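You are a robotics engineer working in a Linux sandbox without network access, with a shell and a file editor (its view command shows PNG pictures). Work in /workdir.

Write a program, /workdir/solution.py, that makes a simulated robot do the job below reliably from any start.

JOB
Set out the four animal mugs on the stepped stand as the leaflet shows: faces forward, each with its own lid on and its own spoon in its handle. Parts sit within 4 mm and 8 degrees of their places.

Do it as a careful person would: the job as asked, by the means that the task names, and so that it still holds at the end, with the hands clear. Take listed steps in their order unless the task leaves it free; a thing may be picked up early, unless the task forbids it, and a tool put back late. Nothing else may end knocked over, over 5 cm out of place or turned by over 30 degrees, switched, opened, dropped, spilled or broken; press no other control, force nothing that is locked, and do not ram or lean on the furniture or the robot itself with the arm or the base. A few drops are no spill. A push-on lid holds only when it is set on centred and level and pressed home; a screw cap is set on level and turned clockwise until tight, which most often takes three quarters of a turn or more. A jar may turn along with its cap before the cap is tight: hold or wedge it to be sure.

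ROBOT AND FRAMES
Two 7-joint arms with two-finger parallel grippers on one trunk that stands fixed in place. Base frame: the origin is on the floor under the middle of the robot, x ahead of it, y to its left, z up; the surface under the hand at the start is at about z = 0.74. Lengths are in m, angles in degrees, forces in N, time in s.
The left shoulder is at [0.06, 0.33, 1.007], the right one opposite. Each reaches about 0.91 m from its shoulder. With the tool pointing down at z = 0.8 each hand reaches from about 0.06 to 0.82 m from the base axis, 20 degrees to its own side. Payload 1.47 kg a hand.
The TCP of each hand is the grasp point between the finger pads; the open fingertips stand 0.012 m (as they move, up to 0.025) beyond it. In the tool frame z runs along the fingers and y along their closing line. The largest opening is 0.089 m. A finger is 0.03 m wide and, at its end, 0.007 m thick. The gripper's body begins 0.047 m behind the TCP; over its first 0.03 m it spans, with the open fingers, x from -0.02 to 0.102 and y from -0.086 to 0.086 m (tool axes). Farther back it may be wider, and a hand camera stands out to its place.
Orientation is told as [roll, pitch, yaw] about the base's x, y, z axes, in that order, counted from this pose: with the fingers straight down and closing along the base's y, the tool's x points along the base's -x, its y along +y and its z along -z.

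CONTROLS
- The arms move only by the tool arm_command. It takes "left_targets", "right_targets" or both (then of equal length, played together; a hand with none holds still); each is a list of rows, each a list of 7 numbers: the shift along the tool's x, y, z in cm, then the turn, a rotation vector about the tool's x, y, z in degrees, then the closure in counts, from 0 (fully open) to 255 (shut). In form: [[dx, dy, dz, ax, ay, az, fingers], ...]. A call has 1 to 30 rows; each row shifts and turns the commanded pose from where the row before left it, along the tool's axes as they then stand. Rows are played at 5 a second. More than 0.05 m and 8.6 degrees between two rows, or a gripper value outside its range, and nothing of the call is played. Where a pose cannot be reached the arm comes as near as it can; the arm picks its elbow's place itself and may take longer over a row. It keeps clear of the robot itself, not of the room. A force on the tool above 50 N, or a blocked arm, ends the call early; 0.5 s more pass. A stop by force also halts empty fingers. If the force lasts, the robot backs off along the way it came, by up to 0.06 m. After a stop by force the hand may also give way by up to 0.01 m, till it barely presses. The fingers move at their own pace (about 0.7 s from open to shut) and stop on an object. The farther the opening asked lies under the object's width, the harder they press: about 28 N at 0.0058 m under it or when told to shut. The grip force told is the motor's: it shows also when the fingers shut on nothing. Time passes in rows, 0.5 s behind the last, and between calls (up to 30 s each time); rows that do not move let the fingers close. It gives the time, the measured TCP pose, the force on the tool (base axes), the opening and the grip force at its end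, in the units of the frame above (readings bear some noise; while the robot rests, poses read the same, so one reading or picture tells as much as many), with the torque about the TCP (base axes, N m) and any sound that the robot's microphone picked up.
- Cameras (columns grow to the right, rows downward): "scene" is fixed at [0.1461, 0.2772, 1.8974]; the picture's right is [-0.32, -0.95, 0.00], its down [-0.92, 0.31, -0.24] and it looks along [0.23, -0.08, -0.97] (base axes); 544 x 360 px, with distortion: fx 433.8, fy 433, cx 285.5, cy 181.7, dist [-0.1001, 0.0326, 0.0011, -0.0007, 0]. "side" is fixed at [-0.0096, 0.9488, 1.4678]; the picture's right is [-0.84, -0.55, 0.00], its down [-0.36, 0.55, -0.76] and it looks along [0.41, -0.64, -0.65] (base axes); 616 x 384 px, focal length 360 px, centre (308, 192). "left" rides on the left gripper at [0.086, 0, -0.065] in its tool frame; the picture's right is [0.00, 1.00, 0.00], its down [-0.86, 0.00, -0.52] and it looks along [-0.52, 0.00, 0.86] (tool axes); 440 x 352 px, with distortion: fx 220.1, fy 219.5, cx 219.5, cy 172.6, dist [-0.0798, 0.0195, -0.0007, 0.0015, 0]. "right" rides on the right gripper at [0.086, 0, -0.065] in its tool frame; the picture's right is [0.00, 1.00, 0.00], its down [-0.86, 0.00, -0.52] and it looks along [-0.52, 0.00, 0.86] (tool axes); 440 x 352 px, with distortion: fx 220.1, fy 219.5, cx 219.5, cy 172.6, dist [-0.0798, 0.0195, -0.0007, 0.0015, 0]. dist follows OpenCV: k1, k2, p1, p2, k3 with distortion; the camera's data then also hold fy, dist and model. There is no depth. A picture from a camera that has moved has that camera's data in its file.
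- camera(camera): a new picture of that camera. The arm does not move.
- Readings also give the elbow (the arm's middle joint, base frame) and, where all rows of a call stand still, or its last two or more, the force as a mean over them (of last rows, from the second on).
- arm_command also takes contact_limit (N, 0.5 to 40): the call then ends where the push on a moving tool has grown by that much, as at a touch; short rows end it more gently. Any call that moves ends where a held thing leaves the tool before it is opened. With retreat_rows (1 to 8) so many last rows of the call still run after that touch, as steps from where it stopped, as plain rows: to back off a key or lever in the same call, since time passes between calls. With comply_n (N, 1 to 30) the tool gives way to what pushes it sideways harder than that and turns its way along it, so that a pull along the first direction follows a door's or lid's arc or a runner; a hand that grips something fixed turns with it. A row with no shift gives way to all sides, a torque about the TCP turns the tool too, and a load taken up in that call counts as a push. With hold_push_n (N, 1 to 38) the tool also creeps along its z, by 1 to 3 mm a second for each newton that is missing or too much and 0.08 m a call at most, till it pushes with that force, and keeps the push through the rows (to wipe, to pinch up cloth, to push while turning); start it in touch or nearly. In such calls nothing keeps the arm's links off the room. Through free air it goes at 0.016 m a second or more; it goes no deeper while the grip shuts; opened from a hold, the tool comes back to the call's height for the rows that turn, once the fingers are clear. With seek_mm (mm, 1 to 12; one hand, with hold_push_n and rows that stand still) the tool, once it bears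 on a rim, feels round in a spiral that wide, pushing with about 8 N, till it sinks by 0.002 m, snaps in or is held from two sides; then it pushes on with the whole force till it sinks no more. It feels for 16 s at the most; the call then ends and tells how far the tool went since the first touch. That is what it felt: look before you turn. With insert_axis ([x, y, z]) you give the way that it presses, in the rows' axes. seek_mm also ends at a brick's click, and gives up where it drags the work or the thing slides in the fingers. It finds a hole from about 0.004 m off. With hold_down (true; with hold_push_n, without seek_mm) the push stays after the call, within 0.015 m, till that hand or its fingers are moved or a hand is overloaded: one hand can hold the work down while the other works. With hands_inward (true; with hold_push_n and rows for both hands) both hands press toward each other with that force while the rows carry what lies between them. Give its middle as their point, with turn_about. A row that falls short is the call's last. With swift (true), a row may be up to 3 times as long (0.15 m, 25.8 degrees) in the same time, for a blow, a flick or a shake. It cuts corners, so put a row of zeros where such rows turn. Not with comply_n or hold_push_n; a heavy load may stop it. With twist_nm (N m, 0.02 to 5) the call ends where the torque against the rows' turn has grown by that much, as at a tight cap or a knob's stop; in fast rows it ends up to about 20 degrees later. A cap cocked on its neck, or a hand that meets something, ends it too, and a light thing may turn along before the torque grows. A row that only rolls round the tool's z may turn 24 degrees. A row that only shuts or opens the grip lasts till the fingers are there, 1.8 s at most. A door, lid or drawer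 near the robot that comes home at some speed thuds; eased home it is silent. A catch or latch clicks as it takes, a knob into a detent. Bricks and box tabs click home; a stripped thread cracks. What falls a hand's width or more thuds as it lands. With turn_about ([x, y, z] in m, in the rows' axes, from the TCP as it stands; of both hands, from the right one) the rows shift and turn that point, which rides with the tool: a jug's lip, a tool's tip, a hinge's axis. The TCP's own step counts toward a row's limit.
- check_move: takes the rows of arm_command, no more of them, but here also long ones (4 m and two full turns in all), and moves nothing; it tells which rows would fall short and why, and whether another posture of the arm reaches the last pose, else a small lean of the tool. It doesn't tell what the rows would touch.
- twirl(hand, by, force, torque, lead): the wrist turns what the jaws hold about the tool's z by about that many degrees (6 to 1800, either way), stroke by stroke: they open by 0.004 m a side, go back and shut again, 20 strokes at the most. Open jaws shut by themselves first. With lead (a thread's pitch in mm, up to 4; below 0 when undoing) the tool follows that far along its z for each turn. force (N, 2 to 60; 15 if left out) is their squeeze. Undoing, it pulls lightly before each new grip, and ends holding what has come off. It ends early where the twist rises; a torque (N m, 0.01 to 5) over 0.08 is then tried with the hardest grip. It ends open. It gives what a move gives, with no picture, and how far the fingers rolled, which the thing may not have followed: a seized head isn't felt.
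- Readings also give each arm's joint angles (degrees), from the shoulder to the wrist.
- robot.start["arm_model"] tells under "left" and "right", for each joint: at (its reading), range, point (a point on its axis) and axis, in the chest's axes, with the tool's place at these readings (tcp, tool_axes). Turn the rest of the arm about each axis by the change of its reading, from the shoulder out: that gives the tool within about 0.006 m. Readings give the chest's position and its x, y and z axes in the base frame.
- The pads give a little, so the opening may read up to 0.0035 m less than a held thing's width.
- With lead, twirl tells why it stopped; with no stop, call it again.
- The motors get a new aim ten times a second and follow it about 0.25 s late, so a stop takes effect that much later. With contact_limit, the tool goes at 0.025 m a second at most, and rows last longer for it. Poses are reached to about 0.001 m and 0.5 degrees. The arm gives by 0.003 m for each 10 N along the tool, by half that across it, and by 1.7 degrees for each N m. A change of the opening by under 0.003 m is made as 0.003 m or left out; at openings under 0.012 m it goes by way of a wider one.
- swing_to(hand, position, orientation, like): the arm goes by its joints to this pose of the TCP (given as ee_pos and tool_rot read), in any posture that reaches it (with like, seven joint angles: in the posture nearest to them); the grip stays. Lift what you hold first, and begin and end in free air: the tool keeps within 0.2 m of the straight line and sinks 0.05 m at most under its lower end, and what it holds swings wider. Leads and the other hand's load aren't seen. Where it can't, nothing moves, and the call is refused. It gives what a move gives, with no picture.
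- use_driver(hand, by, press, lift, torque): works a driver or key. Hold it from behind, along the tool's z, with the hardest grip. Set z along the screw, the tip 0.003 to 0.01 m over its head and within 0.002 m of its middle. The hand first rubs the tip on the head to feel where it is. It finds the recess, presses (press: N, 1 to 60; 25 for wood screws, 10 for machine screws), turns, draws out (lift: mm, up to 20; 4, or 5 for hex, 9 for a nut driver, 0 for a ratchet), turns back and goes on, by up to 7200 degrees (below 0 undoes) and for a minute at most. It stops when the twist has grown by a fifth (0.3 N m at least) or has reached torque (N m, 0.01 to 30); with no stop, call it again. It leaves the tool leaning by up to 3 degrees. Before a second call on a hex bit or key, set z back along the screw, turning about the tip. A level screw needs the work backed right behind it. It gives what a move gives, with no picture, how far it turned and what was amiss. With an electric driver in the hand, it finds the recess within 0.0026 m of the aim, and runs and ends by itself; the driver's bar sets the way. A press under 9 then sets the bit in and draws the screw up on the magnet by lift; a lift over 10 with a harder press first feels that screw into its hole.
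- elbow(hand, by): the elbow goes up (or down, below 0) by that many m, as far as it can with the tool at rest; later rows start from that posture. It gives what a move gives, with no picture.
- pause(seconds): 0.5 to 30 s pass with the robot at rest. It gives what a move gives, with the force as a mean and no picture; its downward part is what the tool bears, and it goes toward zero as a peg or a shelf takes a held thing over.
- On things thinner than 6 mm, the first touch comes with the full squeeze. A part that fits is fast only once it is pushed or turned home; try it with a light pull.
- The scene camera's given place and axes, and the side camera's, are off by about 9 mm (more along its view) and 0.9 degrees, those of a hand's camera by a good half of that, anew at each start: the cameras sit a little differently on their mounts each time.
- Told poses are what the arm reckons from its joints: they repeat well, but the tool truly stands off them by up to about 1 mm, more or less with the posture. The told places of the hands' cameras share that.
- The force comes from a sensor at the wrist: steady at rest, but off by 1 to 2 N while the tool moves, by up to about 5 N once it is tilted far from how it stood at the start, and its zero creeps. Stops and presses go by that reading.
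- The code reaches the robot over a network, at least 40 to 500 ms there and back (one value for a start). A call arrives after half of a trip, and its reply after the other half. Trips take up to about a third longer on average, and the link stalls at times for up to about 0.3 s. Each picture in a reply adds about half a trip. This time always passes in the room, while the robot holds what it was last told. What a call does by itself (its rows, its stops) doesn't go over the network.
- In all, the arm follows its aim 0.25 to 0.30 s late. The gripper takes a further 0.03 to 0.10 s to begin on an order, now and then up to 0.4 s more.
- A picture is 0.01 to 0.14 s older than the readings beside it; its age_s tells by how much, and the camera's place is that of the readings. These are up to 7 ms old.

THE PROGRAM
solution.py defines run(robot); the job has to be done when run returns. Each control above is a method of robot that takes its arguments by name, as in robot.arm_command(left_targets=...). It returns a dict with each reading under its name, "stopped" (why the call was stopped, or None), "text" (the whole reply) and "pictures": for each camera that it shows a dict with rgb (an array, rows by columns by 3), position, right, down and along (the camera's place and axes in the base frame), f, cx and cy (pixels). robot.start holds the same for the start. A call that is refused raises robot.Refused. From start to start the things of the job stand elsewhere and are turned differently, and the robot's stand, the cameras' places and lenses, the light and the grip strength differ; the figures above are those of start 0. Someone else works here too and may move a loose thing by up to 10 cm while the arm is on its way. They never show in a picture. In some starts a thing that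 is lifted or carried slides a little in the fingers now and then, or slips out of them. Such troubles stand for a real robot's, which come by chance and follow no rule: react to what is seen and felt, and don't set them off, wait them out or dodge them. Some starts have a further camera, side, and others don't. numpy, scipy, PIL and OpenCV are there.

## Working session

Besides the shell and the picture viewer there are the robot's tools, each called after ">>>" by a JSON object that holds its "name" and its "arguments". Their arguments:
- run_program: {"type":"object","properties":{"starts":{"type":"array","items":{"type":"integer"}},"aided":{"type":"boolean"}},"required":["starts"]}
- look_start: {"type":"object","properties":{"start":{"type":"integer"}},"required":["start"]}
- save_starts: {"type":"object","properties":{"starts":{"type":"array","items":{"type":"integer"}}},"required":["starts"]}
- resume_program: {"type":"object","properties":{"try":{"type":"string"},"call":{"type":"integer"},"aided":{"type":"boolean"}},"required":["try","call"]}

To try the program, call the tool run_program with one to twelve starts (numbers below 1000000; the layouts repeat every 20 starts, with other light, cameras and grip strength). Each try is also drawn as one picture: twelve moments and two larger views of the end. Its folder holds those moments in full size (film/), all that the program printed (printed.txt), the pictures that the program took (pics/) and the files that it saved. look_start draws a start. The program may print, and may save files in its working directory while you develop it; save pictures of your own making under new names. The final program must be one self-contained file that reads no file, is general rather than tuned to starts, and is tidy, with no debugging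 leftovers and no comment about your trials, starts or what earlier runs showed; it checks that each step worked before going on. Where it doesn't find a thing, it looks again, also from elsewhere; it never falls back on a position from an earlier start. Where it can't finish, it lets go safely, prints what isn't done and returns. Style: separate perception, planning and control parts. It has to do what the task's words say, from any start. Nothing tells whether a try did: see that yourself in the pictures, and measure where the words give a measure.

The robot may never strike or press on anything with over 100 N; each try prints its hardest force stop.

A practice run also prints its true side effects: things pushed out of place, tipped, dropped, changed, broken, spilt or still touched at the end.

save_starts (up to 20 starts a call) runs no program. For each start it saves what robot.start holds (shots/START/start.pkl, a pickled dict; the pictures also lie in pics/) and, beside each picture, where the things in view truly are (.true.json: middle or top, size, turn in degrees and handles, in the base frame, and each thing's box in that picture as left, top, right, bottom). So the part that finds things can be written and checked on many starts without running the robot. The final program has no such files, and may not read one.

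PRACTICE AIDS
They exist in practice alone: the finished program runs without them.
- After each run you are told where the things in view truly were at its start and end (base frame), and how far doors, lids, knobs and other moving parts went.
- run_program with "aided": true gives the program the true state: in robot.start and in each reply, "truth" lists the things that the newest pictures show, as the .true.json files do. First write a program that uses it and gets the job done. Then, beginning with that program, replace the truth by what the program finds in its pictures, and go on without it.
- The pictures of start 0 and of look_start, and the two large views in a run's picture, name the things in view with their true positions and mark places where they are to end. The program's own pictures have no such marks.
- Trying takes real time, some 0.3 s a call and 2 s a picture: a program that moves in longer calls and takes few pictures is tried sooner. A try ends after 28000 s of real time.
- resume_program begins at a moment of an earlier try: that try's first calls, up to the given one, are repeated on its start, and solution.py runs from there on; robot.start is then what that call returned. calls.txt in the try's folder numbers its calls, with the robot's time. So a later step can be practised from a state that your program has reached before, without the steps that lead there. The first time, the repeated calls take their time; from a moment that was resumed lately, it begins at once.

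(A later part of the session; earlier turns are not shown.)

>>> {"name": "run_program", "arguments": {"starts": [9000,9022,9044,9065,9087,9110,9131,9153,9177,9198,9209,9226]}}

```text
start 9000: the program ran to its end; ended at 722 s after 442 calls; force stops 0; side effects: none; picture: runs/054_start9000/film.png
truly, at the start (base frame, m): stepped mug stand middle [0.39, 0.209, 0.773], turned -89.0 degrees; bunny mug middle [0.286, 0.487, 0.776], turned -118.0 degrees; bunny lid middle [0.303, -0.253, 0.762], turned 124.0 degrees; pink china spoon middle [0.489, -0.064, 0.803], turned -90.0 degrees; frog mug middle [0.587, 0.589, 0.776], turned 134.0 degrees; frog lid middle [0.262, -0.033, 0.758], turned -83.0 degrees; green china spoon middle [0.489, -0.168, 0.803], turned -90.0 degrees; fox mug middle [0.445, 0.481, 0.776], turned -123.0 degrees; fox lid middle [0.387, -0.134, 0.758], turned -82.0 degrees; orange china spoon middle [0.489, -0.116, 0.803], turned -90.0 degrees; koala mug middle [0.333, 0.696, 0.776], turned -18.0 degrees; koala lid middle [0.655, -0.025, 0.758], turned -176.0 degrees; grey china spoon middle [0.489, -0.012, 0.803], turned -90.0 degrees; spoon block middle [0.49, -0.09, 0.758], turned -90.0 degrees; mug display leaflet middle [0.734, 0.259, 0.873], turned -84.0 degrees
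truly, at the end (base frame, m): stepped mug stand middle [0.39, 0.209, 0.773], turned -89.0 degrees; bunny mug middle [0.449, 0.288, 0.838], turned -89.0 degrees; bunny lid middle [0.449, 0.305, 0.889], turned -88.0 degrees; pink china spoon middle [0.45, 0.242, 0.877], turned -89.0 degrees; frog mug middle [0.452, 0.133, 0.838], turned -90.0 degrees; frog lid middle [0.452, 0.151, 0.885], turned -91.0 degrees; green china spoon middle [0.452, 0.087, 0.877], turned -89.0 degrees; fox mug middle [0.333, 0.286, 0.8], turned -87.0 degrees; fox lid middle [0.333, 0.303, 0.847], turned -88.0 degrees; orange china spoon middle [0.336, 0.24, 0.839], turned -89.0 degrees; koala mug middle [0.337, 0.131, 0.8], turned -89.0 degrees; koala lid middle [0.337, 0.149, 0.847], turned -88.0 degrees; grey china spoon middle [0.337, 0.085, 0.839], turned -89.0 degrees; red glass pane middle [0.355, -0.645, 0.794], turned -90.0 degrees; red glass pane middle [0.355, -0.725, 0.794], turned -90.0 degrees; red glass pane middle [0.355, -0.805, 0.794], turned -90.0 degrees
All parts are in their places.

start 9022: the program ran to its end; ended at 711 s after 449 calls; force stops 0; side effects: none; picture: runs/054_start9022/film.png
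truly, at the start (base frame, m): stepped mug stand middle [0.377, 0.2, 0.773], turned -92.0 degrees; bunny mug middle [0.307, 0.455, 0.776], turned -7.0 degrees; bunny lid middle [0.403, -0.236, 0.762], turned -95.0 degrees; pink china spoon middle [0.546, -0.092, 0.803], turned -82.0 degrees; frog mug middle [0.455, 0.688, 0.776], turned -66.0 degrees; frog lid middle [0.28, -0.033, 0.758], turned -92.0 degrees; green china spoon middle [0.56, -0.195, 0.803], turned -82.0 degrees; fox mug middle [0.452, 0.469, 0.776], turned -110.0 degrees; fox lid middle [0.39, -0.125, 0.758], turned -117.0 degrees; orange china spoon middle [0.553, -0.144, 0.803], turned -82.0 degrees; koala mug middle [0.301, 0.628, 0.776], turned 108.0 degrees; koala lid middle [0.581, 0.08, 0.758], turned -161.0 degrees; grey china spoon middle [0.539, -0.041, 0.803], turned -82.0 degrees; mug display leaflet middle [0.765, 0.182, 0.873], turned -90.0 degrees; spoon block middle [0.551, -0.118, 0.758], turned -82.0 degrees
truly, at the end (base frame, m): stepped mug stand middle [0.377, 0.2, 0.773], turned -92.0 degrees; bunny mug middle [0.44, 0.275, 0.838], turned -92.0 degrees; bunny lid middle [0.442, 0.293, 0.889], turned -93.0 degrees; pink china spoon middle [0.438, 0.228, 0.877], turned -93.0 degrees; frog mug middle [0.435, 0.12, 0.838], turned -92.0 degrees; frog lid middle [0.436, 0.137, 0.885], turned -93.0 degrees; green china spoon middle [0.433, 0.074, 0.877], turned -93.0 degrees; fox mug middle [0.324, 0.279, 0.8], turned -91.0 degrees; fox lid middle [0.325, 0.296, 0.847], turned -91.0 degrees; orange china spoon middle [0.323, 0.233, 0.839], turned -92.0 degrees; koala mug middle [0.32, 0.124, 0.8], turned -92.0 degrees; koala lid middle [0.321, 0.142, 0.847], turned -92.0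 degrees; grey china spoon middle [0.318, 0.077, 0.839], turned -92.0 degrees; red glass pane middle [0.355, -0.645, 0.794], turned -90.0 degrees; red glass pane middle [0.355, -0.725, 0.794], turned -90.0 degrees; red glass pane middle [0.355, -0.805, 0.794], turned -90.0 degrees
All parts are in their places.

start 9044: the program ran to its end; ended at 654 s after 433 calls; force stops 0; side effects: none; picture: runs/054_start9044/film.png
truly, at the start (base frame, m): stepped mug stand middle [0.448, 0.255, 0.773], turned -92.0 degrees; bunny mug middle [0.309, 0.503, 0.776], turned -129.0 degrees; bunny lid middle [0.399, -0.205, 0.762], turned 112.0 degrees; pink china spoon middle [0.516, -0.041, 0.803], turned -73.0 degrees; frog mug middle [0.508, 0.65, 0.776], turned -57.0 degrees; frog lid middle [0.252, 0.006, 0.758], turned -94.0 degrees; green china spoon middle [0.546, -0.14, 0.803], turned -73.0 degrees; fox mug middle [0.497, 0.498, 0.776], turned 7.0 degrees; fox lid middle [0.266, -0.13, 0.758], turned -172.0 degrees; orange china spoon middle [0.531, -0.091, 0.803], turned -73.0 degrees; koala mug middle [0.293, 0.694, 0.776], turned -75.0 degrees; koala lid middle [0.373, 0.004, 0.758], turned -76.0 degrees; grey china spoon middle [0.501, 0.009, 0.803], turned -73.0 degrees; spoon block middle [0.525, -0.065, 0.758], turned -73.0 degrees; mug display leaflet middle [0.732, 0.279, 0.873], turned -84.0 degrees
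truly, at the end (base frame, m): stepped mug stand middle [0.448, 0.255, 0.773], turned -92.0 degrees; bunny mug middle [0.511, 0.33, 0.838], turned -92.0 degrees; bunny lid middle [0.512, 0.346, 0.889], turned -92.0 degrees; pink china spoon middle [0.509, 0.283, 0.877], turned -93.0 degrees; frog mug middle [0.505, 0.175, 0.838], turned -94.0 degrees; frog lid middle [0.507, 0.192, 0.885], turned -95.0 degrees; green china spoon middle [0.502, 0.128, 0.877], turned -93.0 degrees; fox mug middle [0.396, 0.334, 0.8], turned -93.0 degrees; fox lid middle [0.396, 0.352, 0.847], turned -93.0 degrees; orange china spoon middle [0.393, 0.288, 0.839], turned -93.0 degrees; koala mug middle [0.39, 0.18, 0.8], turned -92.0 degrees; koala lid middle [0.391, 0.197, 0.847], turned -92.0 degrees; grey china spoon middle [0.388, 0.133, 0.839], turned -93.0 degrees; red glass pane middle [0.355, -0.675, 0.794], turned -90.0 degrees; red glass pane middle [0.355, -0.595, 0.794], turned -90.0 degrees; red glass pane middle [0.355, -0.755, 0.794], turned -90.0 degrees
All parts are in their places.

start 9065: the program ran to its end; ended at 751 s after 497 calls; force stops 0; side effects: none; picture: runs/054_start9065/film.png
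truly, at the start (base frame, m): stepped mug stand middle [0.526, 0.309, 0.773], turned -174.0 degrees; bunny mug middle [0.454, 0.548, 0.776], turned -26.0 degrees; bunny lid middle [0.562, -0.203, 0.762], turned -110.0 degrees; pink china spoon middle [0.543, 0.067, 0.803], turned -90.0 degrees; frog mug middle [0.523, 0.761, 0.776], turned 151.0 degrees; frog lid middle [0.447, 0.069, 0.758], turned -158.0 degrees; green china spoon middle [0.544, -0.037, 0.803], turned -90.0 degrees; fox mug middle [0.623, 0.543, 0.776], turned -55.0 degrees; fox lid middle [0.394, -0.068, 0.758], turned -20.0 degrees; orange china spoon middle [0.544, 0.015, 0.803], turned -90.0 degrees; koala mug middle [0.376, 0.715, 0.776], turned -116.0 degrees; koala lid middle [0.697, 0.049, 0.758], turned 91.0 degrees; grey china spoon middle [0.543, 0.119, 0.803], turned -90.0 degrees; spoon block middle [0.545, 0.041, 0.758], turned -90.0 degrees
truly, at the end (base frame, m): stepped mug stand middle [0.526, 0.309, 0.773], turned -174.0 degrees; bunny mug middle [0.611, 0.259, 0.838], turned -174.0 degrees; bunny lid middle [0.628, 0.26, 0.889], turned -174.0 degrees; pink china spoon middle [0.565, 0.254, 0.877], turned -174.0 degrees; frog mug middle [0.455, 0.239, 0.838], turned -174.0 degrees; frog lid middle [0.473, 0.241, 0.885], turned -175.0 degrees; green china spoon middle [0.408, 0.235, 0.877], turned -174.0 degrees; fox mug middle [0.598, 0.373, 0.8], turned -174.0 degrees; fox lid middle [0.615, 0.374, 0.847], turned -174.0 degrees; orange china spoon middle [0.551, 0.369, 0.839], turned -175.0 degrees; koala mug middle [0.443, 0.356, 0.8], turned -174.0 degrees; koala lid middle [0.461, 0.357, 0.847], turned -173.0 degrees; grey china spoon middle [0.397, 0.35, 0.839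], turned -174.0 degrees; red glass pane middle [0.455, -0.625, 0.794], turned -90.0 degrees; red glass pane middle [0.455, -0.705, 0.794], turned -90.0 degrees; red glass pane middle [0.455, -0.545, 0.794], turned -90.0 degrees
All parts are in their places.

start 9087: the program ran to its end; ended at 677 s after 452 calls; force stops 0; side effects: none; picture: runs/054_start9087/film.png
truly, at the start (base frame, m): stepped mug stand middle [0.435, 0.26, 0.773], turned -90.0 degrees; bunny mug middle [0.379, 0.482, 0.776], turned -179.0 degrees; bunny lid middle [0.437, -0.074, 0.762], turned -92.0 degrees; pink china spoon middle [0.55, -0.018, 0.803], turned -77.0 degrees; frog mug middle [0.556, 0.621, 0.776], turned 83.0 degrees; frog lid middle [0.328, 0.014, 0.758], turned -4.0 degrees; green china spoon middle [0.574, -0.119, 0.803], turned -77.0 degrees; fox mug middle [0.552, 0.486, 0.776], turned -23.0 degrees; fox lid middle [0.331, -0.107, 0.758], turned 164.0 degrees; orange china spoon middle [0.562, -0.069, 0.803], turned -77.0 degrees; koala mug middle [0.392, 0.649, 0.776], turned 159.0 degrees; koala lid middle [0.443, 0.029, 0.758], turned -79.0 degrees; grey china spoon middle [0.538, 0.032, 0.803], turned -77.0 degrees; mug display leaflet middle [0.778, 0.2, 0.873], turned -92.0 degrees; spoon block middle [0.557, -0.043, 0.758], turned -77.0 degrees
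truly, at the end (base frame, m): stepped mug stand middle [0.435, 0.26, 0.773], turned -90.0 degrees; bunny mug middle [0.495, 0.337, 0.838], turned -91.0 degrees; bunny lid middle [0.496, 0.355, 0.889], turned -91.0 degrees; pink china spoon middle [0.494, 0.291, 0.877], turned -90.0 degrees; frog mug middle [0.495, 0.182, 0.838], turned -91.0 degrees; frog lid middle [0.495, 0.2, 0.885], turned -92.0 degrees; green china spoon middle [0.494, 0.136, 0.877], turned -90.0 degrees; fox mug middle [0.38, 0.337, 0.8], turned -92.0 degrees; fox lid middle [0.38, 0.354, 0.847], turned -92.0 degrees; orange china spoon middle [0.379, 0.29, 0.839], turned -90.0 degrees; koala mug middle [0.38, 0.182, 0.8], turned -91.0 degrees; koala lid middle [0.38, 0.2, 0.847], turned -92.0 degrees; grey china spoon middle [0.379, 0.135, 0.839], turned -91.0 degrees; red glass pane middle [0.405, -0.675, 0.794], turned -90.0 degrees; red glass pane middle [0.405, -0.595, 0.794], turned -90.0 degrees; teal glass pane middle [0.505, -0.595, 0.794], turned -90.0 degrees
All parts are in their places.

start 9110: the program ran to its end; ended at 785 s after 458 calls; force stops 0; side effects: none; picture: runs/054_start9110/film.png
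truly, at the start (base frame, m): stepped mug stand middle [0.558, 0.202, 0.773], turned -92.0 degrees; bunny mug middle [0.754, 0.369, 0.776], turned 10.0 degrees; bunny lid middle [0.601, -0.122, 0.762], turned -91.0 degrees; pink china spoon middle [0.722, -0.087, 0.803], turned -74.0 degrees; frog mug middle [0.791, 0.542, 0.776], turned 55.0 degrees; frog lid middle [0.522, -0.013, 0.758], turned 179.0 degrees; green china spoon middle [0.75, -0.187, 0.803], turned -74.0 degrees; fox mug middle [0.613, 0.684, 0.776], turned 110.0 degrees; fox lid middle [0.491, -0.131, 0.758], turned -111.0 degrees; orange china spoon middle [0.736, -0.137, 0.803], turned -74.0 degrees; koala mug middle [0.546, 0.544, 0.776], turned 171.0 degrees; koala lid middle [0.519, -0.271, 0.758], turned 113.0 degrees; grey china spoon middle [0.708, -0.037, 0.803], turned -74.0 degrees; spoon block middle [0.73, -0.111, 0.758], turned -74.0 degrees
truly, at the end (base frame, m): stepped mug stand middle [0.558, 0.202, 0.773], turned -92.0 degrees; bunny mug middle [0.62, 0.276, 0.838], turned -93.0 degrees; bunny lid middle [0.622, 0.293, 0.889], turned -93.0 degrees; pink china spoon middle [0.617, 0.23, 0.877], turned -92.0 degrees; frog mug middle [0.615, 0.123, 0.838], turned -92.0 degrees; frog lid middle [0.617, 0.142, 0.885], turned -93.0 degrees; green china spoon middle [0.613, 0.077, 0.877], turned -93.0 degrees; fox mug middle [0.504, 0.281, 0.8], turned -93.0 degrees; fox lid middle [0.505, 0.298, 0.847], turned -93.0 degrees; orange china spoon middle [0.501, 0.235, 0.839], turned -93.0 degrees; koala mug middle [0.501, 0.125, 0.8], turned -92.0 degrees; koala lid middle [0.501, 0.144, 0.847], turned -92.0 degrees; grey china spoon middle [0.499, 0.078, 0.839], turned -92.0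 degrees
All parts are in their places.

start 9131: the program ran to its end; ended at 837 s after 435 calls; force stops 0; side effects: none; picture: runs/054_start9131/film.png
truly, at the start (base frame, m): stepped mug stand middle [0.413, 0.151, 0.773], turned -90.0 degrees; bunny mug middle [0.308, 0.436, 0.776], turned -112.0 degrees; bunny lid middle [0.316, -0.305, 0.762], turned 146.0 degrees; pink china spoon middle [0.506, -0.134, 0.803], turned -89.0 degrees; frog mug middle [0.513, 0.52, 0.776], turned -176.0 degrees; frog lid middle [0.268, -0.066, 0.758], turned -88.0 degrees; green china spoon middle [0.507, -0.238, 0.803], turned -89.0 degrees; fox mug middle [0.416, 0.399, 0.776], turned -91.0 degrees; fox lid middle [0.298, -0.182, 0.758], turned -85.0 degrees; orange china spoon middle [0.506, -0.186, 0.803], turned -89.0 degrees; koala mug middle [0.335, 0.588, 0.776], turned -159.0 degrees; koala lid middle [0.415, -0.115, 0.758], turned -87.0 degrees; grey china spoon middle [0.505, -0.082, 0.803], turned -89.0 degrees; mug display leaflet middle [0.684, 0.182, 0.873], turned -100.0 degrees; spoon block middle [0.508, -0.16, 0.758], turned -89.0 degrees
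truly, at the end (base frame, m): stepped mug stand middle [0.413, 0.151, 0.773], turned -90.0 degrees; bunny mug middle [0.473, 0.228, 0.838], turned -90.0 degrees; bunny lid middle [0.473, 0.246, 0.889], turned -91.0 degrees; pink china spoon middle [0.473, 0.182, 0.877], turned -90.0 degrees; frog mug middle [0.473, 0.073, 0.838], turned -90.0 degrees; frog lid middle [0.473, 0.09, 0.885], turned -91.0 degrees; green china spoon middle [0.472, 0.026, 0.877], turned -90.0 degrees; fox mug middle [0.358, 0.228, 0.8], turned -91.0 degrees; fox lid middle [0.359, 0.246, 0.847], turned -91.0 degrees; orange china spoon middle [0.357, 0.182, 0.839], turned -91.0 degrees; koala mug middle [0.359, 0.073, 0.8], turned -90.0 degrees; koala lid middle [0.36, 0.09, 0.847], turned -90.0 degrees; grey china spoon middle [0.359, 0.026, 0.839], turned -91.0 degrees; red glass pane middle [0.355, -0.695, 0.794], turned -90.0 degrees; red glass pane middle [0.355, -0.775, 0.794], turned -90.0 degrees; teal glass pane middle [0.455, -0.695, 0.794], turned -90.0 degrees
All parts are in their places.

start 9153: the program ran to its end; ended at 708 s after 447 calls; force stops 0; side effects: none; picture: runs/054_start9153/film.png
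truly, at the start (base frame, m): stepped mug stand middle [0.461, 0.162, 0.773], turned 5.0 degrees; bunny mug middle [0.382, 0.485, 0.776], turned -103.0 degrees; bunny lid middle [0.432, -0.278, 0.762], turned -4.0 degrees; pink china spoon middle [0.57, -0.121, 0.803], turned -97.0 degrees; frog mug middle [0.533, 0.581, 0.776], turned 126.0 degrees; frog lid middle [0.317, -0.037, 0.758], turned -89.0 degrees; green china spoon middle [0.557, -0.224, 0.803], turned -97.0 degrees; fox mug middle [0.532, 0.421, 0.776], turned 88.0 degrees; fox lid middle [0.38, -0.165, 0.758], turned -86.0 degrees; orange china spoon middle [0.564, -0.173, 0.803], turned -97.0 degrees; koala mug middle [0.385, 0.662, 0.776], turned 132.0 degrees; koala lid middle [0.449, -0.058, 0.758], turned 108.0 degrees; grey china spoon middle [0.576, -0.069, 0.803], turned -97.0 degrees; mug display leaflet middle [0.783, 0.127, 0.873], turned -102.0 degrees; spoon block middle [0.568, -0.147, 0.758], turned -97.0 degrees
truly, at the end (base frame, m): stepped mug stand middle [0.461, 0.162, 0.773], turned 5.0 degrees; bunny mug middle [0.38, 0.216, 0.838], turned 4.0 degrees; bunny lid middle [0.361, 0.215, 0.889], turned 4.0 degrees; pink china spoon middle [0.427, 0.218, 0.877], turned 5.0 degrees; frog mug middle [0.535, 0.228, 0.838], turned 4.0 degrees; frog lid middle [0.518, 0.227, 0.885], turned 4.0 degrees; green china spoon middle [0.582, 0.232, 0.877], turned 4.0 degrees; fox mug middle [0.388, 0.101, 0.8], turned 4.0 degrees; fox lid middle [0.371, 0.1, 0.847], turned 4.0 degrees; orange china spoon middle [0.435, 0.104, 0.839], turned 5.0 degrees; koala mug middle [0.544, 0.114, 0.8], turned 5.0 degrees; koala lid middle [0.527, 0.113, 0.847], turned 4.0 degrees; grey china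 spoon middle [0.59, 0.119, 0.839], turned 5.0 degrees; red glass pane middle [0.405, -0.695, 0.794], turned -90.0 degrees; teal glass pane middle [0.505, -0.695, 0.794], turned -90.0 degrees
All parts are in their places.

start 9177: the program ran to its end; ended at 670 s after 443 calls; force stops 0; side effects: none; picture: runs/054_start9177/film.png
truly, at the start (base frame, m): stepped mug stand middle [0.485, 0.21, 0.773], turned -90.0 degrees; bunny mug middle [0.392, 0.476, 0.776], turned -20.0 degrees; bunny lid middle [0.491, -0.144, 0.762], turned -101.0 degrees; pink china spoon middle [0.584, -0.066, 0.803], turned -88.0 degrees; frog mug middle [0.632, 0.674, 0.776], turned 73.0 degrees; frog lid middle [0.515, -0.302, 0.758], turned -109.0 degrees; green china spoon middle [0.588, -0.17, 0.803], turned -88.0 degrees; fox mug middle [0.549, 0.492, 0.776], turned -123.0 degrees; fox lid middle [0.384, -0.268, 0.758], turned -126.0 degrees; orange china spoon middle [0.586, -0.118, 0.803], turned -88.0 degrees; koala mug middle [0.431, 0.639, 0.776], turned -50.0 degrees; koala lid middle [0.474, -0.029, 0.758], turned -77.0 degrees; grey china spoon middle [0.583, -0.014, 0.803], turned -88.0 degrees; spoon block middle [0.587, -0.092, 0.758], turned -88.0 degrees
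truly, at the end (base frame, m): stepped mug stand middle [0.485, 0.21, 0.773], turned -90.0 degrees; bunny mug middle [0.545, 0.287, 0.838], turned -91.0 degrees; bunny lid middle [0.545, 0.305, 0.889], turned -91.0 degrees; pink china spoon middle [0.545, 0.24, 0.877], turned -91.0 degrees; frog mug middle [0.545, 0.132, 0.838], turned -90.0 degrees; frog lid middle [0.545, 0.151, 0.885], turned -90.0 degrees; green china spoon middle [0.545, 0.085, 0.877], turned -90.0 degrees; fox mug middle [0.43, 0.288, 0.8], turned -90.0 degrees; fox lid middle [0.43, 0.306, 0.847], turned -90.0 degrees; orange china spoon middle [0.43, 0.242, 0.839], turned -90.0 degrees; koala mug middle [0.43, 0.133, 0.8], turned -91.0 degrees; koala lid middle [0.432, 0.15, 0.847], turned -92.0 degrees; grey china spoon middle [0.429, 0.086, 0.839], turned -91.0 degrees; red glass pane middle [0.455, -0.645, 0.794], turned -90.0 degrees
All parts are in their places.

start 9198: the program ran to its end; ended at 703 s after 447 calls; force stops 0; side effects: none; picture: runs/054_start9198/film.png
truly, at the start (base frame, m): stepped mug stand middle [0.38, 0.202, 0.773], turned -87.0 degrees; bunny mug middle [0.316, 0.457, 0.776], turned -99.0 degrees; bunny lid middle [0.577, 0.252, 0.762], turned -3.0 degrees; pink china spoon middle [0.449, -0.058, 0.803], turned -78.0 degrees; frog mug middle [0.53, 0.625, 0.776], turned -155.0 degrees; frog lid middle [0.282, -0.245, 0.758], turned 52.0 degrees; green china spoon middle [0.471, -0.16, 0.803], turned -78.0 degrees; fox mug middle [0.452, 0.473, 0.776], turned -146.0 degrees; fox lid middle [0.572, -0.167, 0.758], turned 112.0 degrees; orange china spoon middle [0.46, -0.109, 0.803], turned -78.0 degrees; koala mug middle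 [0.305, 0.658, 0.776], turned 121.0 degrees; koala lid middle [0.307, -0.058, 0.758], turned 67.0 degrees; grey china spoon middle [0.438, -0.008, 0.803], turned -78.0 degrees; spoon block middle [0.456, -0.084, 0.758], turned -78.0 degrees; mug display leaflet middle [0.758, 0.202, 0.873], turned -95.0 degrees
truly, at the end (base frame, m): stepped mug stand middle [0.38, 0.202, 0.773], turned -87.0 degrees; bunny mug middle [0.437, 0.282, 0.838], turned -88.0 degrees; bunny lid middle [0.436, 0.3, 0.889], turned -89.0 degrees; pink china spoon middle [0.438, 0.235, 0.877], turned -88.0 degrees; frog mug middle [0.444, 0.127, 0.838], turned -88.0 degrees; frog lid middle [0.444, 0.144, 0.885], turned -89.0 degrees; green china spoon middle [0.445, 0.08, 0.877], turned -88.0 degrees; fox mug middle [0.321, 0.277, 0.8], turned -88.0 degrees; fox lid middle [0.321, 0.295, 0.847], turned -88.0 degrees; orange china spoon middle [0.323, 0.23, 0.839], turned -87.0 degrees; koala mug middle [0.329, 0.121, 0.8], turned -87.0 degrees; koala lid middle [0.33, 0.139, 0.847], turned -88.0 degrees; grey china spoon middle [0.331, 0.075, 0.839], turned -87.0 degrees; red glass pane middle [0.355, -0.645, 0.794], turned -90.0 degrees; red glass pane middle [0.355, -0.725, 0.794], turned -90.0 degrees; red glass pane middle [0.355, -0.805, 0.794], turned -90.0 degrees
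All parts are in their places.

start 9209: the program ran to its end; ended at 643 s after 435 calls; force stops 0; side effects: none; picture: runs/054_start9209/film.png
truly, at the start (base frame, m): stepped mug stand middle [0.491, 0.306, 0.773], turned -174.0 degrees; bunny mug middle [0.267, 0.376, 0.776], turned 83.0 degrees; bunny lid middle [0.424, -0.072, 0.762], turned -75.0 degrees; pink china spoon middle [0.557, 0.064, 0.803], turned -109.0 degrees; frog mug middle [0.497, 0.694, 0.776], turned 166.0 degrees; frog lid middle [0.278, 0.08, 0.758], turned -93.0 degrees; green china spoon middle [0.523, -0.034, 0.803], turned -109.0 degrees; fox mug middle [0.562, 0.534, 0.776], turned 134.0 degrees; fox lid middle [0.314, -0.056, 0.758], turned -178.0 degrees; orange china spoon middle [0.54, 0.015, 0.803], turned -109.0 degrees; koala mug middle [0.31, 0.653, 0.776], turned -109.0 degrees; koala lid middle [0.396, 0.044, 0.758], turned -83.0 degrees; grey china spoon middle [0.574, 0.113, 0.803], turned -109.0 degrees; spoon block middle [0.55, 0.039, 0.758], turned -109.0 degrees
truly, at the end (base frame, m): stepped mug stand middle [0.491, 0.306, 0.773], turned -174.0 degrees; bunny mug middle [0.574, 0.255, 0.838], turned -173.0 degrees; bunny lid middle [0.59, 0.258, 0.889], turned -173.0 degrees; pink china spoon middle [0.528, 0.249, 0.877], turned -174.0 degrees; frog mug middle [0.422, 0.238, 0.838], turned -174.0 degrees; frog lid middle [0.439, 0.241, 0.885], turned -174.0 degrees; green china spoon middle [0.376, 0.234, 0.877], turned -174.0 degrees; fox mug middle [0.563, 0.37, 0.8], turned -174.0 degrees; fox lid middle [0.581, 0.372, 0.847], turned -175.0 degrees; orange china spoon middle [0.517, 0.365, 0.839], turned -174.0 degrees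; koala mug middle [0.409, 0.353, 0.8], turned -174.0 degrees; koala lid middle [0.426, 0.355, 0.847], turned -174.0 degrees; grey china spoon middle [0.363, 0.349, 0.839], turned -174.0 degrees; red glass pane middle [0.355, -0.625, 0.794], turned -90.0 degrees; red glass pane middle [0.355, -0.705, 0.794], turned -90.0 degrees; red glass pane middle [0.355, -0.545, 0.794], turned -90.0 degrees
All parts are in their places.

start 9226: the program ran to its end; ended at 698 s after 467 calls; force stops 0; side effects: none; picture: runs/054_start9226/film.png
truly, at the start (base frame, m): stepped mug stand middle [0.562, 0.244, 0.773], turned -11.0 degrees; bunny mug middle [0.381, 0.515, 0.776], turned -110.0 degrees; bunny lid middle [0.497, -0.113, 0.762], turned -130.0 degrees; pink china spoon middle [0.649, -0.028, 0.803], turned -99.0 degrees; frog mug middle [0.656, 0.609, 0.776], turned -148.0 degrees; frog lid middle [0.371, 0.031, 0.758], turned -89.0 degrees; green china spoon middle [0.633, -0.13, 0.803], turned -99.0 degrees; fox mug middle [0.529, 0.547, 0.776], turned -85.0 degrees; fox lid middle [0.376, -0.085, 0.758], turned -69.0 degrees; orange china spoon middle [0.641, -0.079, 0.803], turned -99.0 degrees; koala mug middle [0.444, 0.713, 0.776], turned -36.0 degrees; koala lid middle [0.541, 0.024, 0.758], turned -98.0 degrees; grey china spoon middle [0.658, 0.024, 0.803], turned -99.0 degrees; spoon block middle [0.647, -0.054, 0.758], turned -99.0 degrees
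truly, at the end (base frame, m): stepped mug stand middle [0.562, 0.244, 0.773], turned -11.0 degrees; bunny mug middle [0.497, 0.317, 0.838], turned -11.0 degrees; bunny lid middle [0.479, 0.321, 0.889], turned -11.0 degrees; pink china spoon middle [0.543, 0.308, 0.877], turned -11.0 degrees; frog mug middle [0.649, 0.288, 0.838], turned -11.0 degrees; frog lid middle [0.632, 0.291, 0.885], turned -12.0 degrees; green china spoon middle [0.694, 0.28, 0.877], turned -12.0 degrees; fox mug middle [0.476, 0.204, 0.8], turned -11.0 degrees; fox lid middle [0.458, 0.208, 0.847], turned -10.0 degrees; orange china spoon middle [0.522, 0.196, 0.839], turned -11.0 degrees; koala mug middle [0.628, 0.175, 0.8], turned -11.0 degrees; koala lid middle [0.611, 0.178, 0.847], turned -11.0 degrees; grey china spoon middle [0.673, 0.165, 0.839], turned -11.0 degrees; red glass pane middle [0.455, -0.675, 0.794], turned -90.0 degrees; red glass pane middle [0.455, -0.595, 0.794], turned -90.0 degrees; red glass pane middle [0.455, -0.755, 0.794], turned -90.0 degrees
All parts are in their places.
```

```bash
cd /workdir && cat > /tmp/t054.txt <<'EOF'
9000: 390 209 -89  449 288 -89 449 305 -88 450 242 -89  452 133 -90 452 151 -91 452 87 -89  333 286 -87 333 303 -88 336 240 -89  337 131 -89 337 149 -88 337 85 -89
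9022: 377 200 -92  440 275 -92 442 293 -93 438 228 -93  435 120 -92 436 137 -93 433 74 -93  324 279 -91 325 296 -91 323 233 -92  320 124 -92 321 142 -92 318 77 -92
9044: 448 255 -92  511 330 -92 512 346 -92 509 283 -93  505 175 -94 507 192 -95 502 128 -93  396 334 -93 396 352 -93 393 288 -93  390 180 -92 391 197 -92 388 133 -93
9065: 526 309 -174  611 259 -174 628 260 -174 565 254 -174  455 239 -174 473 241 -175 408 235 -174  598 373 -174 615 374 -174 551 369 -175  443 356 -174 461 357 -173 397 350 -174
9087: 435 260 -90  495 337 -91 496 355 -91 494 291 -90  495 182 -91 495 200 -92 494 136 -90  380 337 -92 380 354 -92 379 290 -90  380 182 -91 380 200 -92 379 135 -91
9110: 558 202 -92  620 276 -93 622 293 -93 617 230 -92  615 123 -92 617 142 -93 613 77 -93  504 281 -93 505 298 -93 501 235 -93  501 125 -92 501 144 -92 499 78 -92
9131: 413 151 -90  473 228 -90 473 246 -91 473 182 -90  473 73 -90 473 90 -91 472 26 -90  358 228 -91 359 246 -91 357 182 -91  359 73 -90 360 90 -90 359 26 -91
9153: 461 162 5  380 216 4 361 215 4 427 218 5  535 228 4 518 227 4 582 232 4  388 101 4 371 100 4 435 104 5  544 114 5 527 113 4 590 119 5
9177: 485 210 -90  545 287 -91 545 305 -91 545 240 -91  545 132 -90 545 151 -90 545 85 -90  430 288 -90 430 306 -90 430 242 -90  430 133 -91 432 150 -92 429 86 -91
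9198: 380 202 -87  437 282 -88 436 300 -89 438 235 -88  444 127 -88 444 144 -89 445 80 -88  321 277 -88 321 295 -88 323 230 -87  329 121 -87 330 139 -88 331 75 -87
9209: 491 306 -174  574 255 -173 590 258 -173 528 249 -174  422 238 -174 439 241 -174 376 234 -174  563 370 -174 581 372 -175 517 365 -174  409 353 -174 426 355 -174 363 349 -174
9226: 562 244 -11  497 317 -11 479 321 -11 543 308 -11  649 288 -11 632 291 -12 694 280 -12  476 204 -11 458 208 -10 522 196 -11  628 175 -11 611 178 -11 673 165 -11
EOF
cat chk.py; python chk.py < /tmp/t054.txt; cmp solution.py runs/054_start9000/solution.py && echo same; ls runs | tail -14
```

```text
# end truth check: lines "start: stand x y yaw; then per animal (bunny frog fox koala) mug x y yaw, lid x y yaw, spoon x y yaw" (mm, deg)
import sys,numpy as np
R={'bunny':(-95,60),'frog':(60,60),'fox':(-95,-55),'koala':(60,-55)}
def rot(a): a=np.radians(a); return np.array([[np.cos(a),-np.sin(a)],[np.sin(a),np.cos(a)]])
for l in sys.stdin:
    if not l.strip(): continue
    n,rest=l.split(':'); v=np.array(rest.split(),float).reshape(13,3); s=v[0]; ds=[];ys=[]
    for i,a in enumerate(R):
        ring=s[:2]+rot(s[2])@R[a]; m,li,sp=v[1+3*i:4+3*i]
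        ds+=[np.linalg.norm(m[:2]-ring-rot(s[2])@(17.5,0)),np.linalg.norm(li[:2]-ring),np.linalg.norm(sp[:2]-ring-rot(s[2])@(64,0))]
        ys+=[abs((p[2]-s[2]+180)%360-180) for p in (m,li,sp)]
    print(n,'worst mm %.1f (#%d) deg %.0f'%(max(ds),np.argmax(ds),max(ys)),'OK' if max(ds)<4 and max(ys)<8 else 'CHECK')
9000 worst mm 1.8 (#8) deg 2 OK
9022 worst mm 1.7 (#1) deg 1 OK
9044 worst mm 2.0 (#1) deg 3 OK
9065 worst mm 2.4 (#2) deg 1 OK
9087 worst mm 1.4 (#8) deg 2 OK
9110 worst mm 3.1 (#8) deg 1 OK
9131 worst mm 2.2 (#10) deg 1 OK
9153 worst mm 2.8 (#5) deg 1 OK
9177 worst mm 2.0 (#10) deg 2 OK
9198 worst mm 1.9 (#5) deg 2 OK
9209 worst mm 2.5 (#1) deg 1 OK
9226 worst mm 1.4 (#5) deg 1 OK
same
053_start8718
053_start8739
054_start9000
054_start9022
054_start9044
054_start9065
054_start9087
054_start9110
054_start9131
054_start9153
054_start9177
054_start9198
054_start9209
054_start9226
```

```bash
cd /workdir && cat research.py; python research.py 054; for d in runs/054_*; do echo "== $d"; cat $d/printed.txt | tail -8; done
```

```text
# lists the re-searches (looks at 62 deg) of a clean-build run and draws the pictures around each
import glob,os,json,sys,cv2,numpy as np
rows=[]
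for d in sorted(glob.glob('runs/'+sys.argv[1]+'*')):
    fs=sorted(glob.glob(d+'/pics/*.json'),key=lambda f:int(os.path.basename(f).split('_')[0]))[4:]
    n=[int(os.path.basename(f).split('_')[0]) for f in fs]
    el=[np.degrees(np.arcsin(-json.load(open(f))['along'][2])) for f in fs]
    hits=[i for i in range(18,len(fs)) if min(abs(el[i]-e) for e in (62,72,52))<0.25]
    first=[i for i in hits if i-1 not in hits]
    calls=[l.split()[-1] for l in open(d+'/calls.txt')]
    print(d,len(fs),[(n[i],int(round(el[i]))) for i in hits])
    for i in first:
        ims=[]
        for f in fs[i-3:i+5]:
            im=cv2.resize(cv2.imread(f[:-4]+'png'),(190,152),interpolation=cv2.INTER_AREA); cv2.putText(im,d[-4:]+' '+os.path.basename(f)[:5],(3,12),0,.45,(0,255,255),1); ims.append(im)
        while len(ims)<8: ims.append(np.zeros_like(ims[0]))
        rows.append(np.hstack(ims))
if rows: cv2.imwrite('v/x.png',np.vstack(rows))
runs/054_start9000 97 []
runs/054_start9022 100 [(153, 62), (158, 62)]
runs/054_start9044 98 []
runs/054_start9065 109 [(112, 62), (117, 62), (162, 62), (167, 62), (456, 62), (459, 62), (529, 62), (532, 62)]
runs/054_start9087 100 [(133, 62), (137, 62)]
runs/054_start9110 96 []
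runs/054_start9131 97 []
runs/054_start9153 101 [(104, 62), (109, 62)]
runs/054_start9177 96 []
runs/054_start9198 99 [(98, 62), (103, 62)]
runs/054_start9209 97 []
runs/054_start9226 108 [(348, 62), (351, 62)]
== runs/054_start9000
All parts are in their places.
== runs/054_start9022
All parts are in their places.
== runs/054_start9044
All parts are in their places.
== runs/054_start9065
All parts are in their places.
== runs/054_start9087
All parts are in their places.
== runs/054_start9110
All parts are in their places.
== runs/054_start9131
All parts are in their places.
== runs/054_start9153
All parts are in their places.
== runs/054_start9177
All parts are in their places.
== runs/054_start9198
All parts are in their places.
== runs/054_start9209
All parts are in their places.
== runs/054_start9226
All parts are in their places.
```

View /workdir/v/x.png

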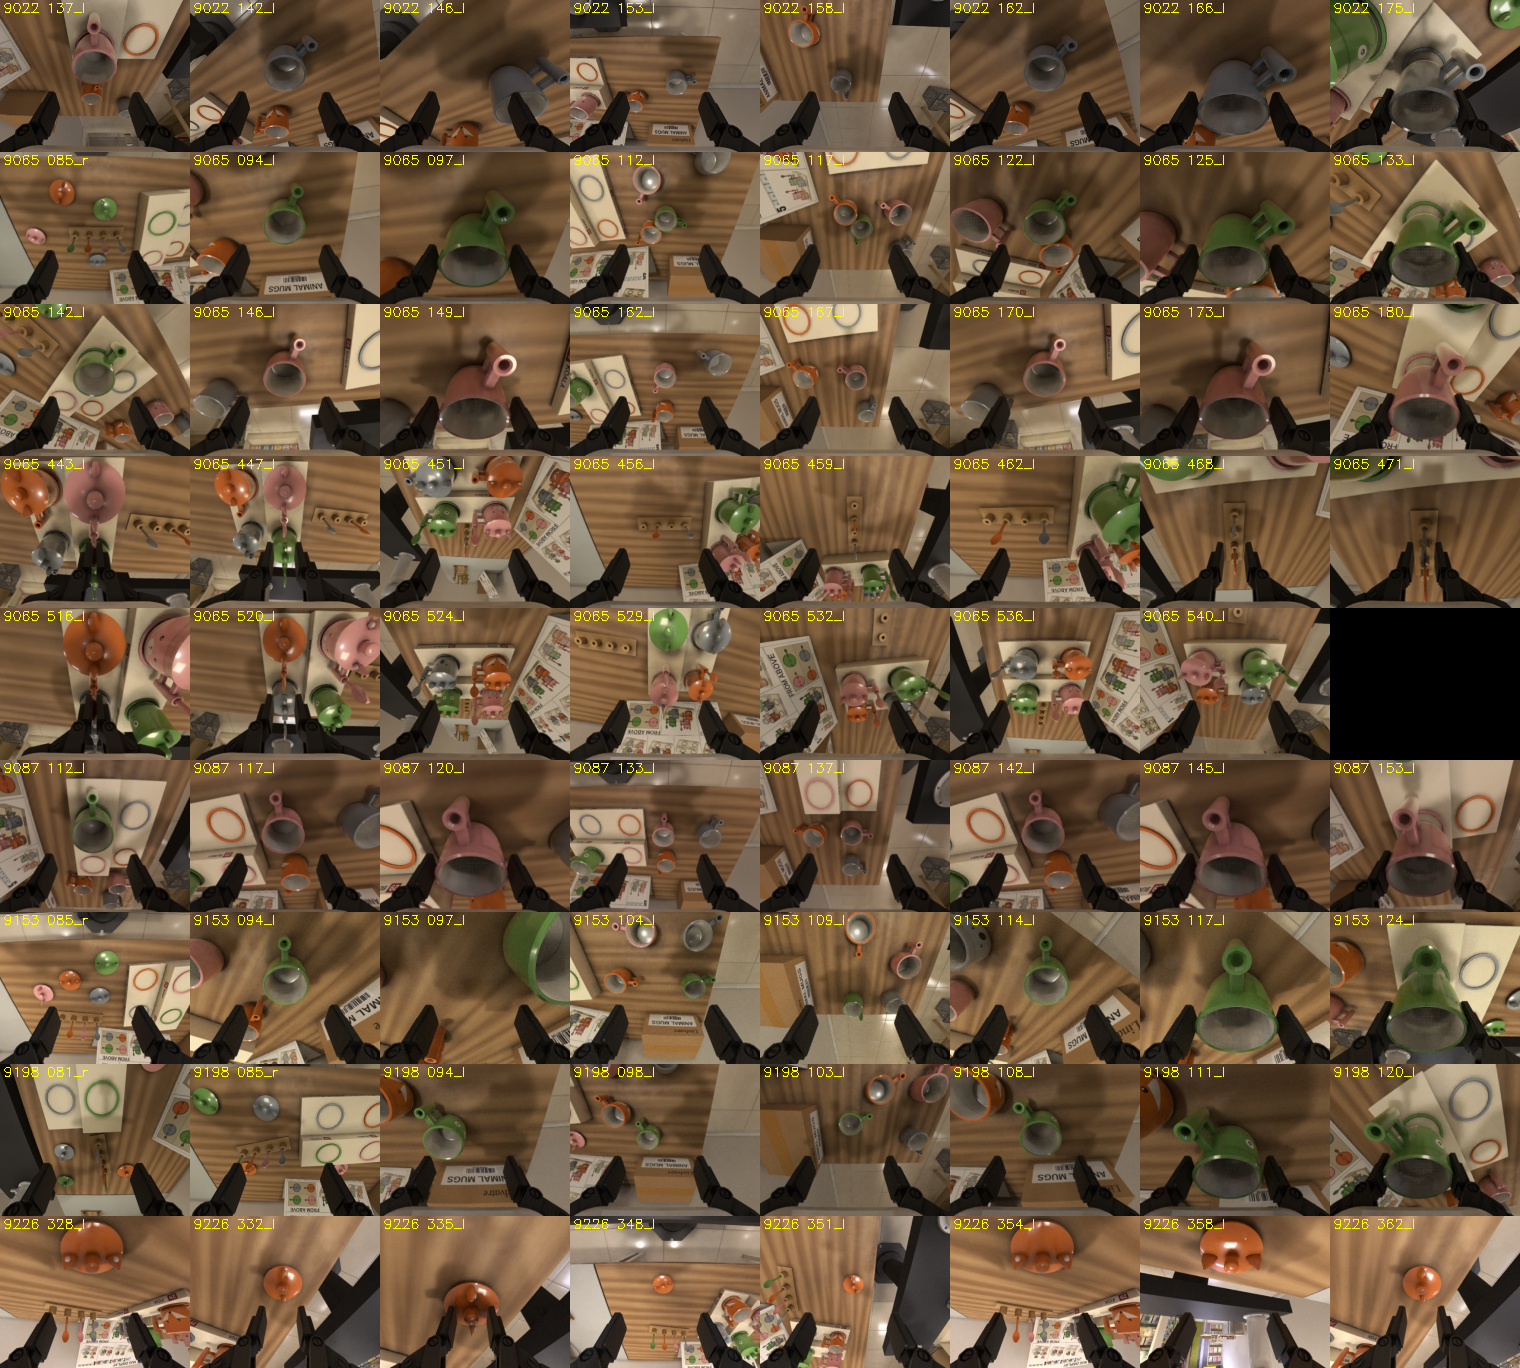

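```bash
cd /workdir && ls runs/054_start9065 && sed -n '440,500p' runs/054_start9065/calls.txt | head -5; wc -l runs/054_*/calls.txt
```

```text
calls.txt
film
film.png
pics
printed.txt
solution.py
440 662.2 s arm_command
441 663.4 s arm_command
442 663.5 s camera
443 665.9 s swing_to
444 667.0 s pause
   442 runs/054_start9000/calls.txt
   449 runs/054_start9022/calls.txt
   433 runs/054_start9044/calls.txt
   497 runs/054_start9065/calls.txt
   452 runs/054_start9087/calls.txt
   458 runs/054_start9110/calls.txt
   435 runs/054_start9131/calls.txt
   447 runs/054_start9153/calls.txt
   443 runs/054_start9177/calls.txt
   447 runs/054_start9198/calls.txt
   435 runs/054_start9209/calls.txt
   467 runs/054_start9226/calls.txt
  5405 total
```

```bash
cd /workdir && ls runs/054_start9065/pics/*.png | xargs -n1 basename | tr '\n' ' '; echo; python - <<'EOF'
import glob,os,cv2,numpy as np
d='runs/054_start9065/pics/'
fs=sorted(glob.glob(d+'*.png'),key=lambda f:int(os.path.basename(f).split('_')[0]))
def sheet(sel,name):
    ims=[]
    for f in fs:
        n=int(os.path.basename(f).split('_')[0])
        if sel(n):
            im=cv2.resize(cv2.imread(f),(385,308)); cv2.putText(im,os.path.basename(f)[:5],(3,16),0,.6,(0,255,255),1); ims.append(im)
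    while len(ims)%4: ims.append(np.zeros_like(ims[0]))
    cv2.imwrite(name,np.vstack([np.hstack(ims[i:i+4]) for i in range(0,len(ims),4)]))
sheet(lambda n: 443<=n<=471 or n>=516,'v/a9065.png')
sheet(lambda n: 94<=n<=125 or 60>n>20 and False,'v/b9065.png')
EOF
sed -n '85,112p' runs/054_start9065/calls.txt
```

```text
000_left.png 000_right.png 000_scene.png 000_side.png 008_right.png 012_right.png 015_right.png 019_right.png 028_left.png 034_left.png 039_left.png 043_left.png 046_left.png 050_left.png 054_left.png 057_left.png 061_left.png 066_left.png 075_right.png 078_right.png 082_right.png 085_right.png 094_left.png 097_left.png 112_left.png 117_left.png 122_left.png 125_left.png 133_left.png 138_left.png 142_left.png 146_left.png 149_left.png 162_left.png 167_left.png 170_left.png 173_left.png 180_left.png 184_left.png 189_left.png 192_left.png 195_left.png 201_left.png 205_left.png 209_left.png 214_left.png 217_left.png 220_left.png 226_left.png 230_left.png 234_left.png 239_left.png 244_left.png 249_left.png 252_left.png 260_left.png 264_left.png 273_left.png 279_right.png 283_right.png 292_left.png 295_left.png 300_left.png 305_left.png 312_left.png 315_left.png 321_left.png 325_left.png 328_left.png 336_left.png 341_left.png 348_left.png 353_left.png 357_left.png 362_left.png 365_left.png 373_left.png 377_left.png 385_left.png 390_left.png 395_left.png 398_left.png 406_left.png 410_left.png 414_left.png 418_left.png 423_left.png 428_left.png 431_left.png 438_left.png 443_left.png 447_left.png 451_left.png 456_left.png 459_left.png 462_left.png 468_left.png 471_left.png 478_left.png 482_left.png 486_left.png 490_left.png 496_left.png 501_left.png 504_left.png 511_left.png 516_left.png 520_left.png 524_left.png 529_left.png 532_left.png 536_left.png 540_left.png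 
85 155.4 s pause
86 156.5 s pause
87 157.9 s arm_command
88 158.9 s arm_command
89 160.3 s arm_command
90 161.5 s arm_command
91 164.3 s swing_to
92 165.4 s pause
93 165.5 s camera
94 169.1 s swing_to
95 172.4 s swing_to
96 173.5 s pause
97 173.6 s camera
98 178.8 s swing_to
99 181.5 s swing_to
100 182.6 s pause
101 182.7 s camera
102 184.1 s arm_command
103 186.7 s arm_command
104 186.8 s camera
105 188.8 s arm_command
106 190.4 s arm_command
107 191.7 s arm_command
108 194.5 s swing_to
109 197.3 s swing_to
110 198.4 s pause
111 198.5 s camera
112 200.8 s arm_command
```

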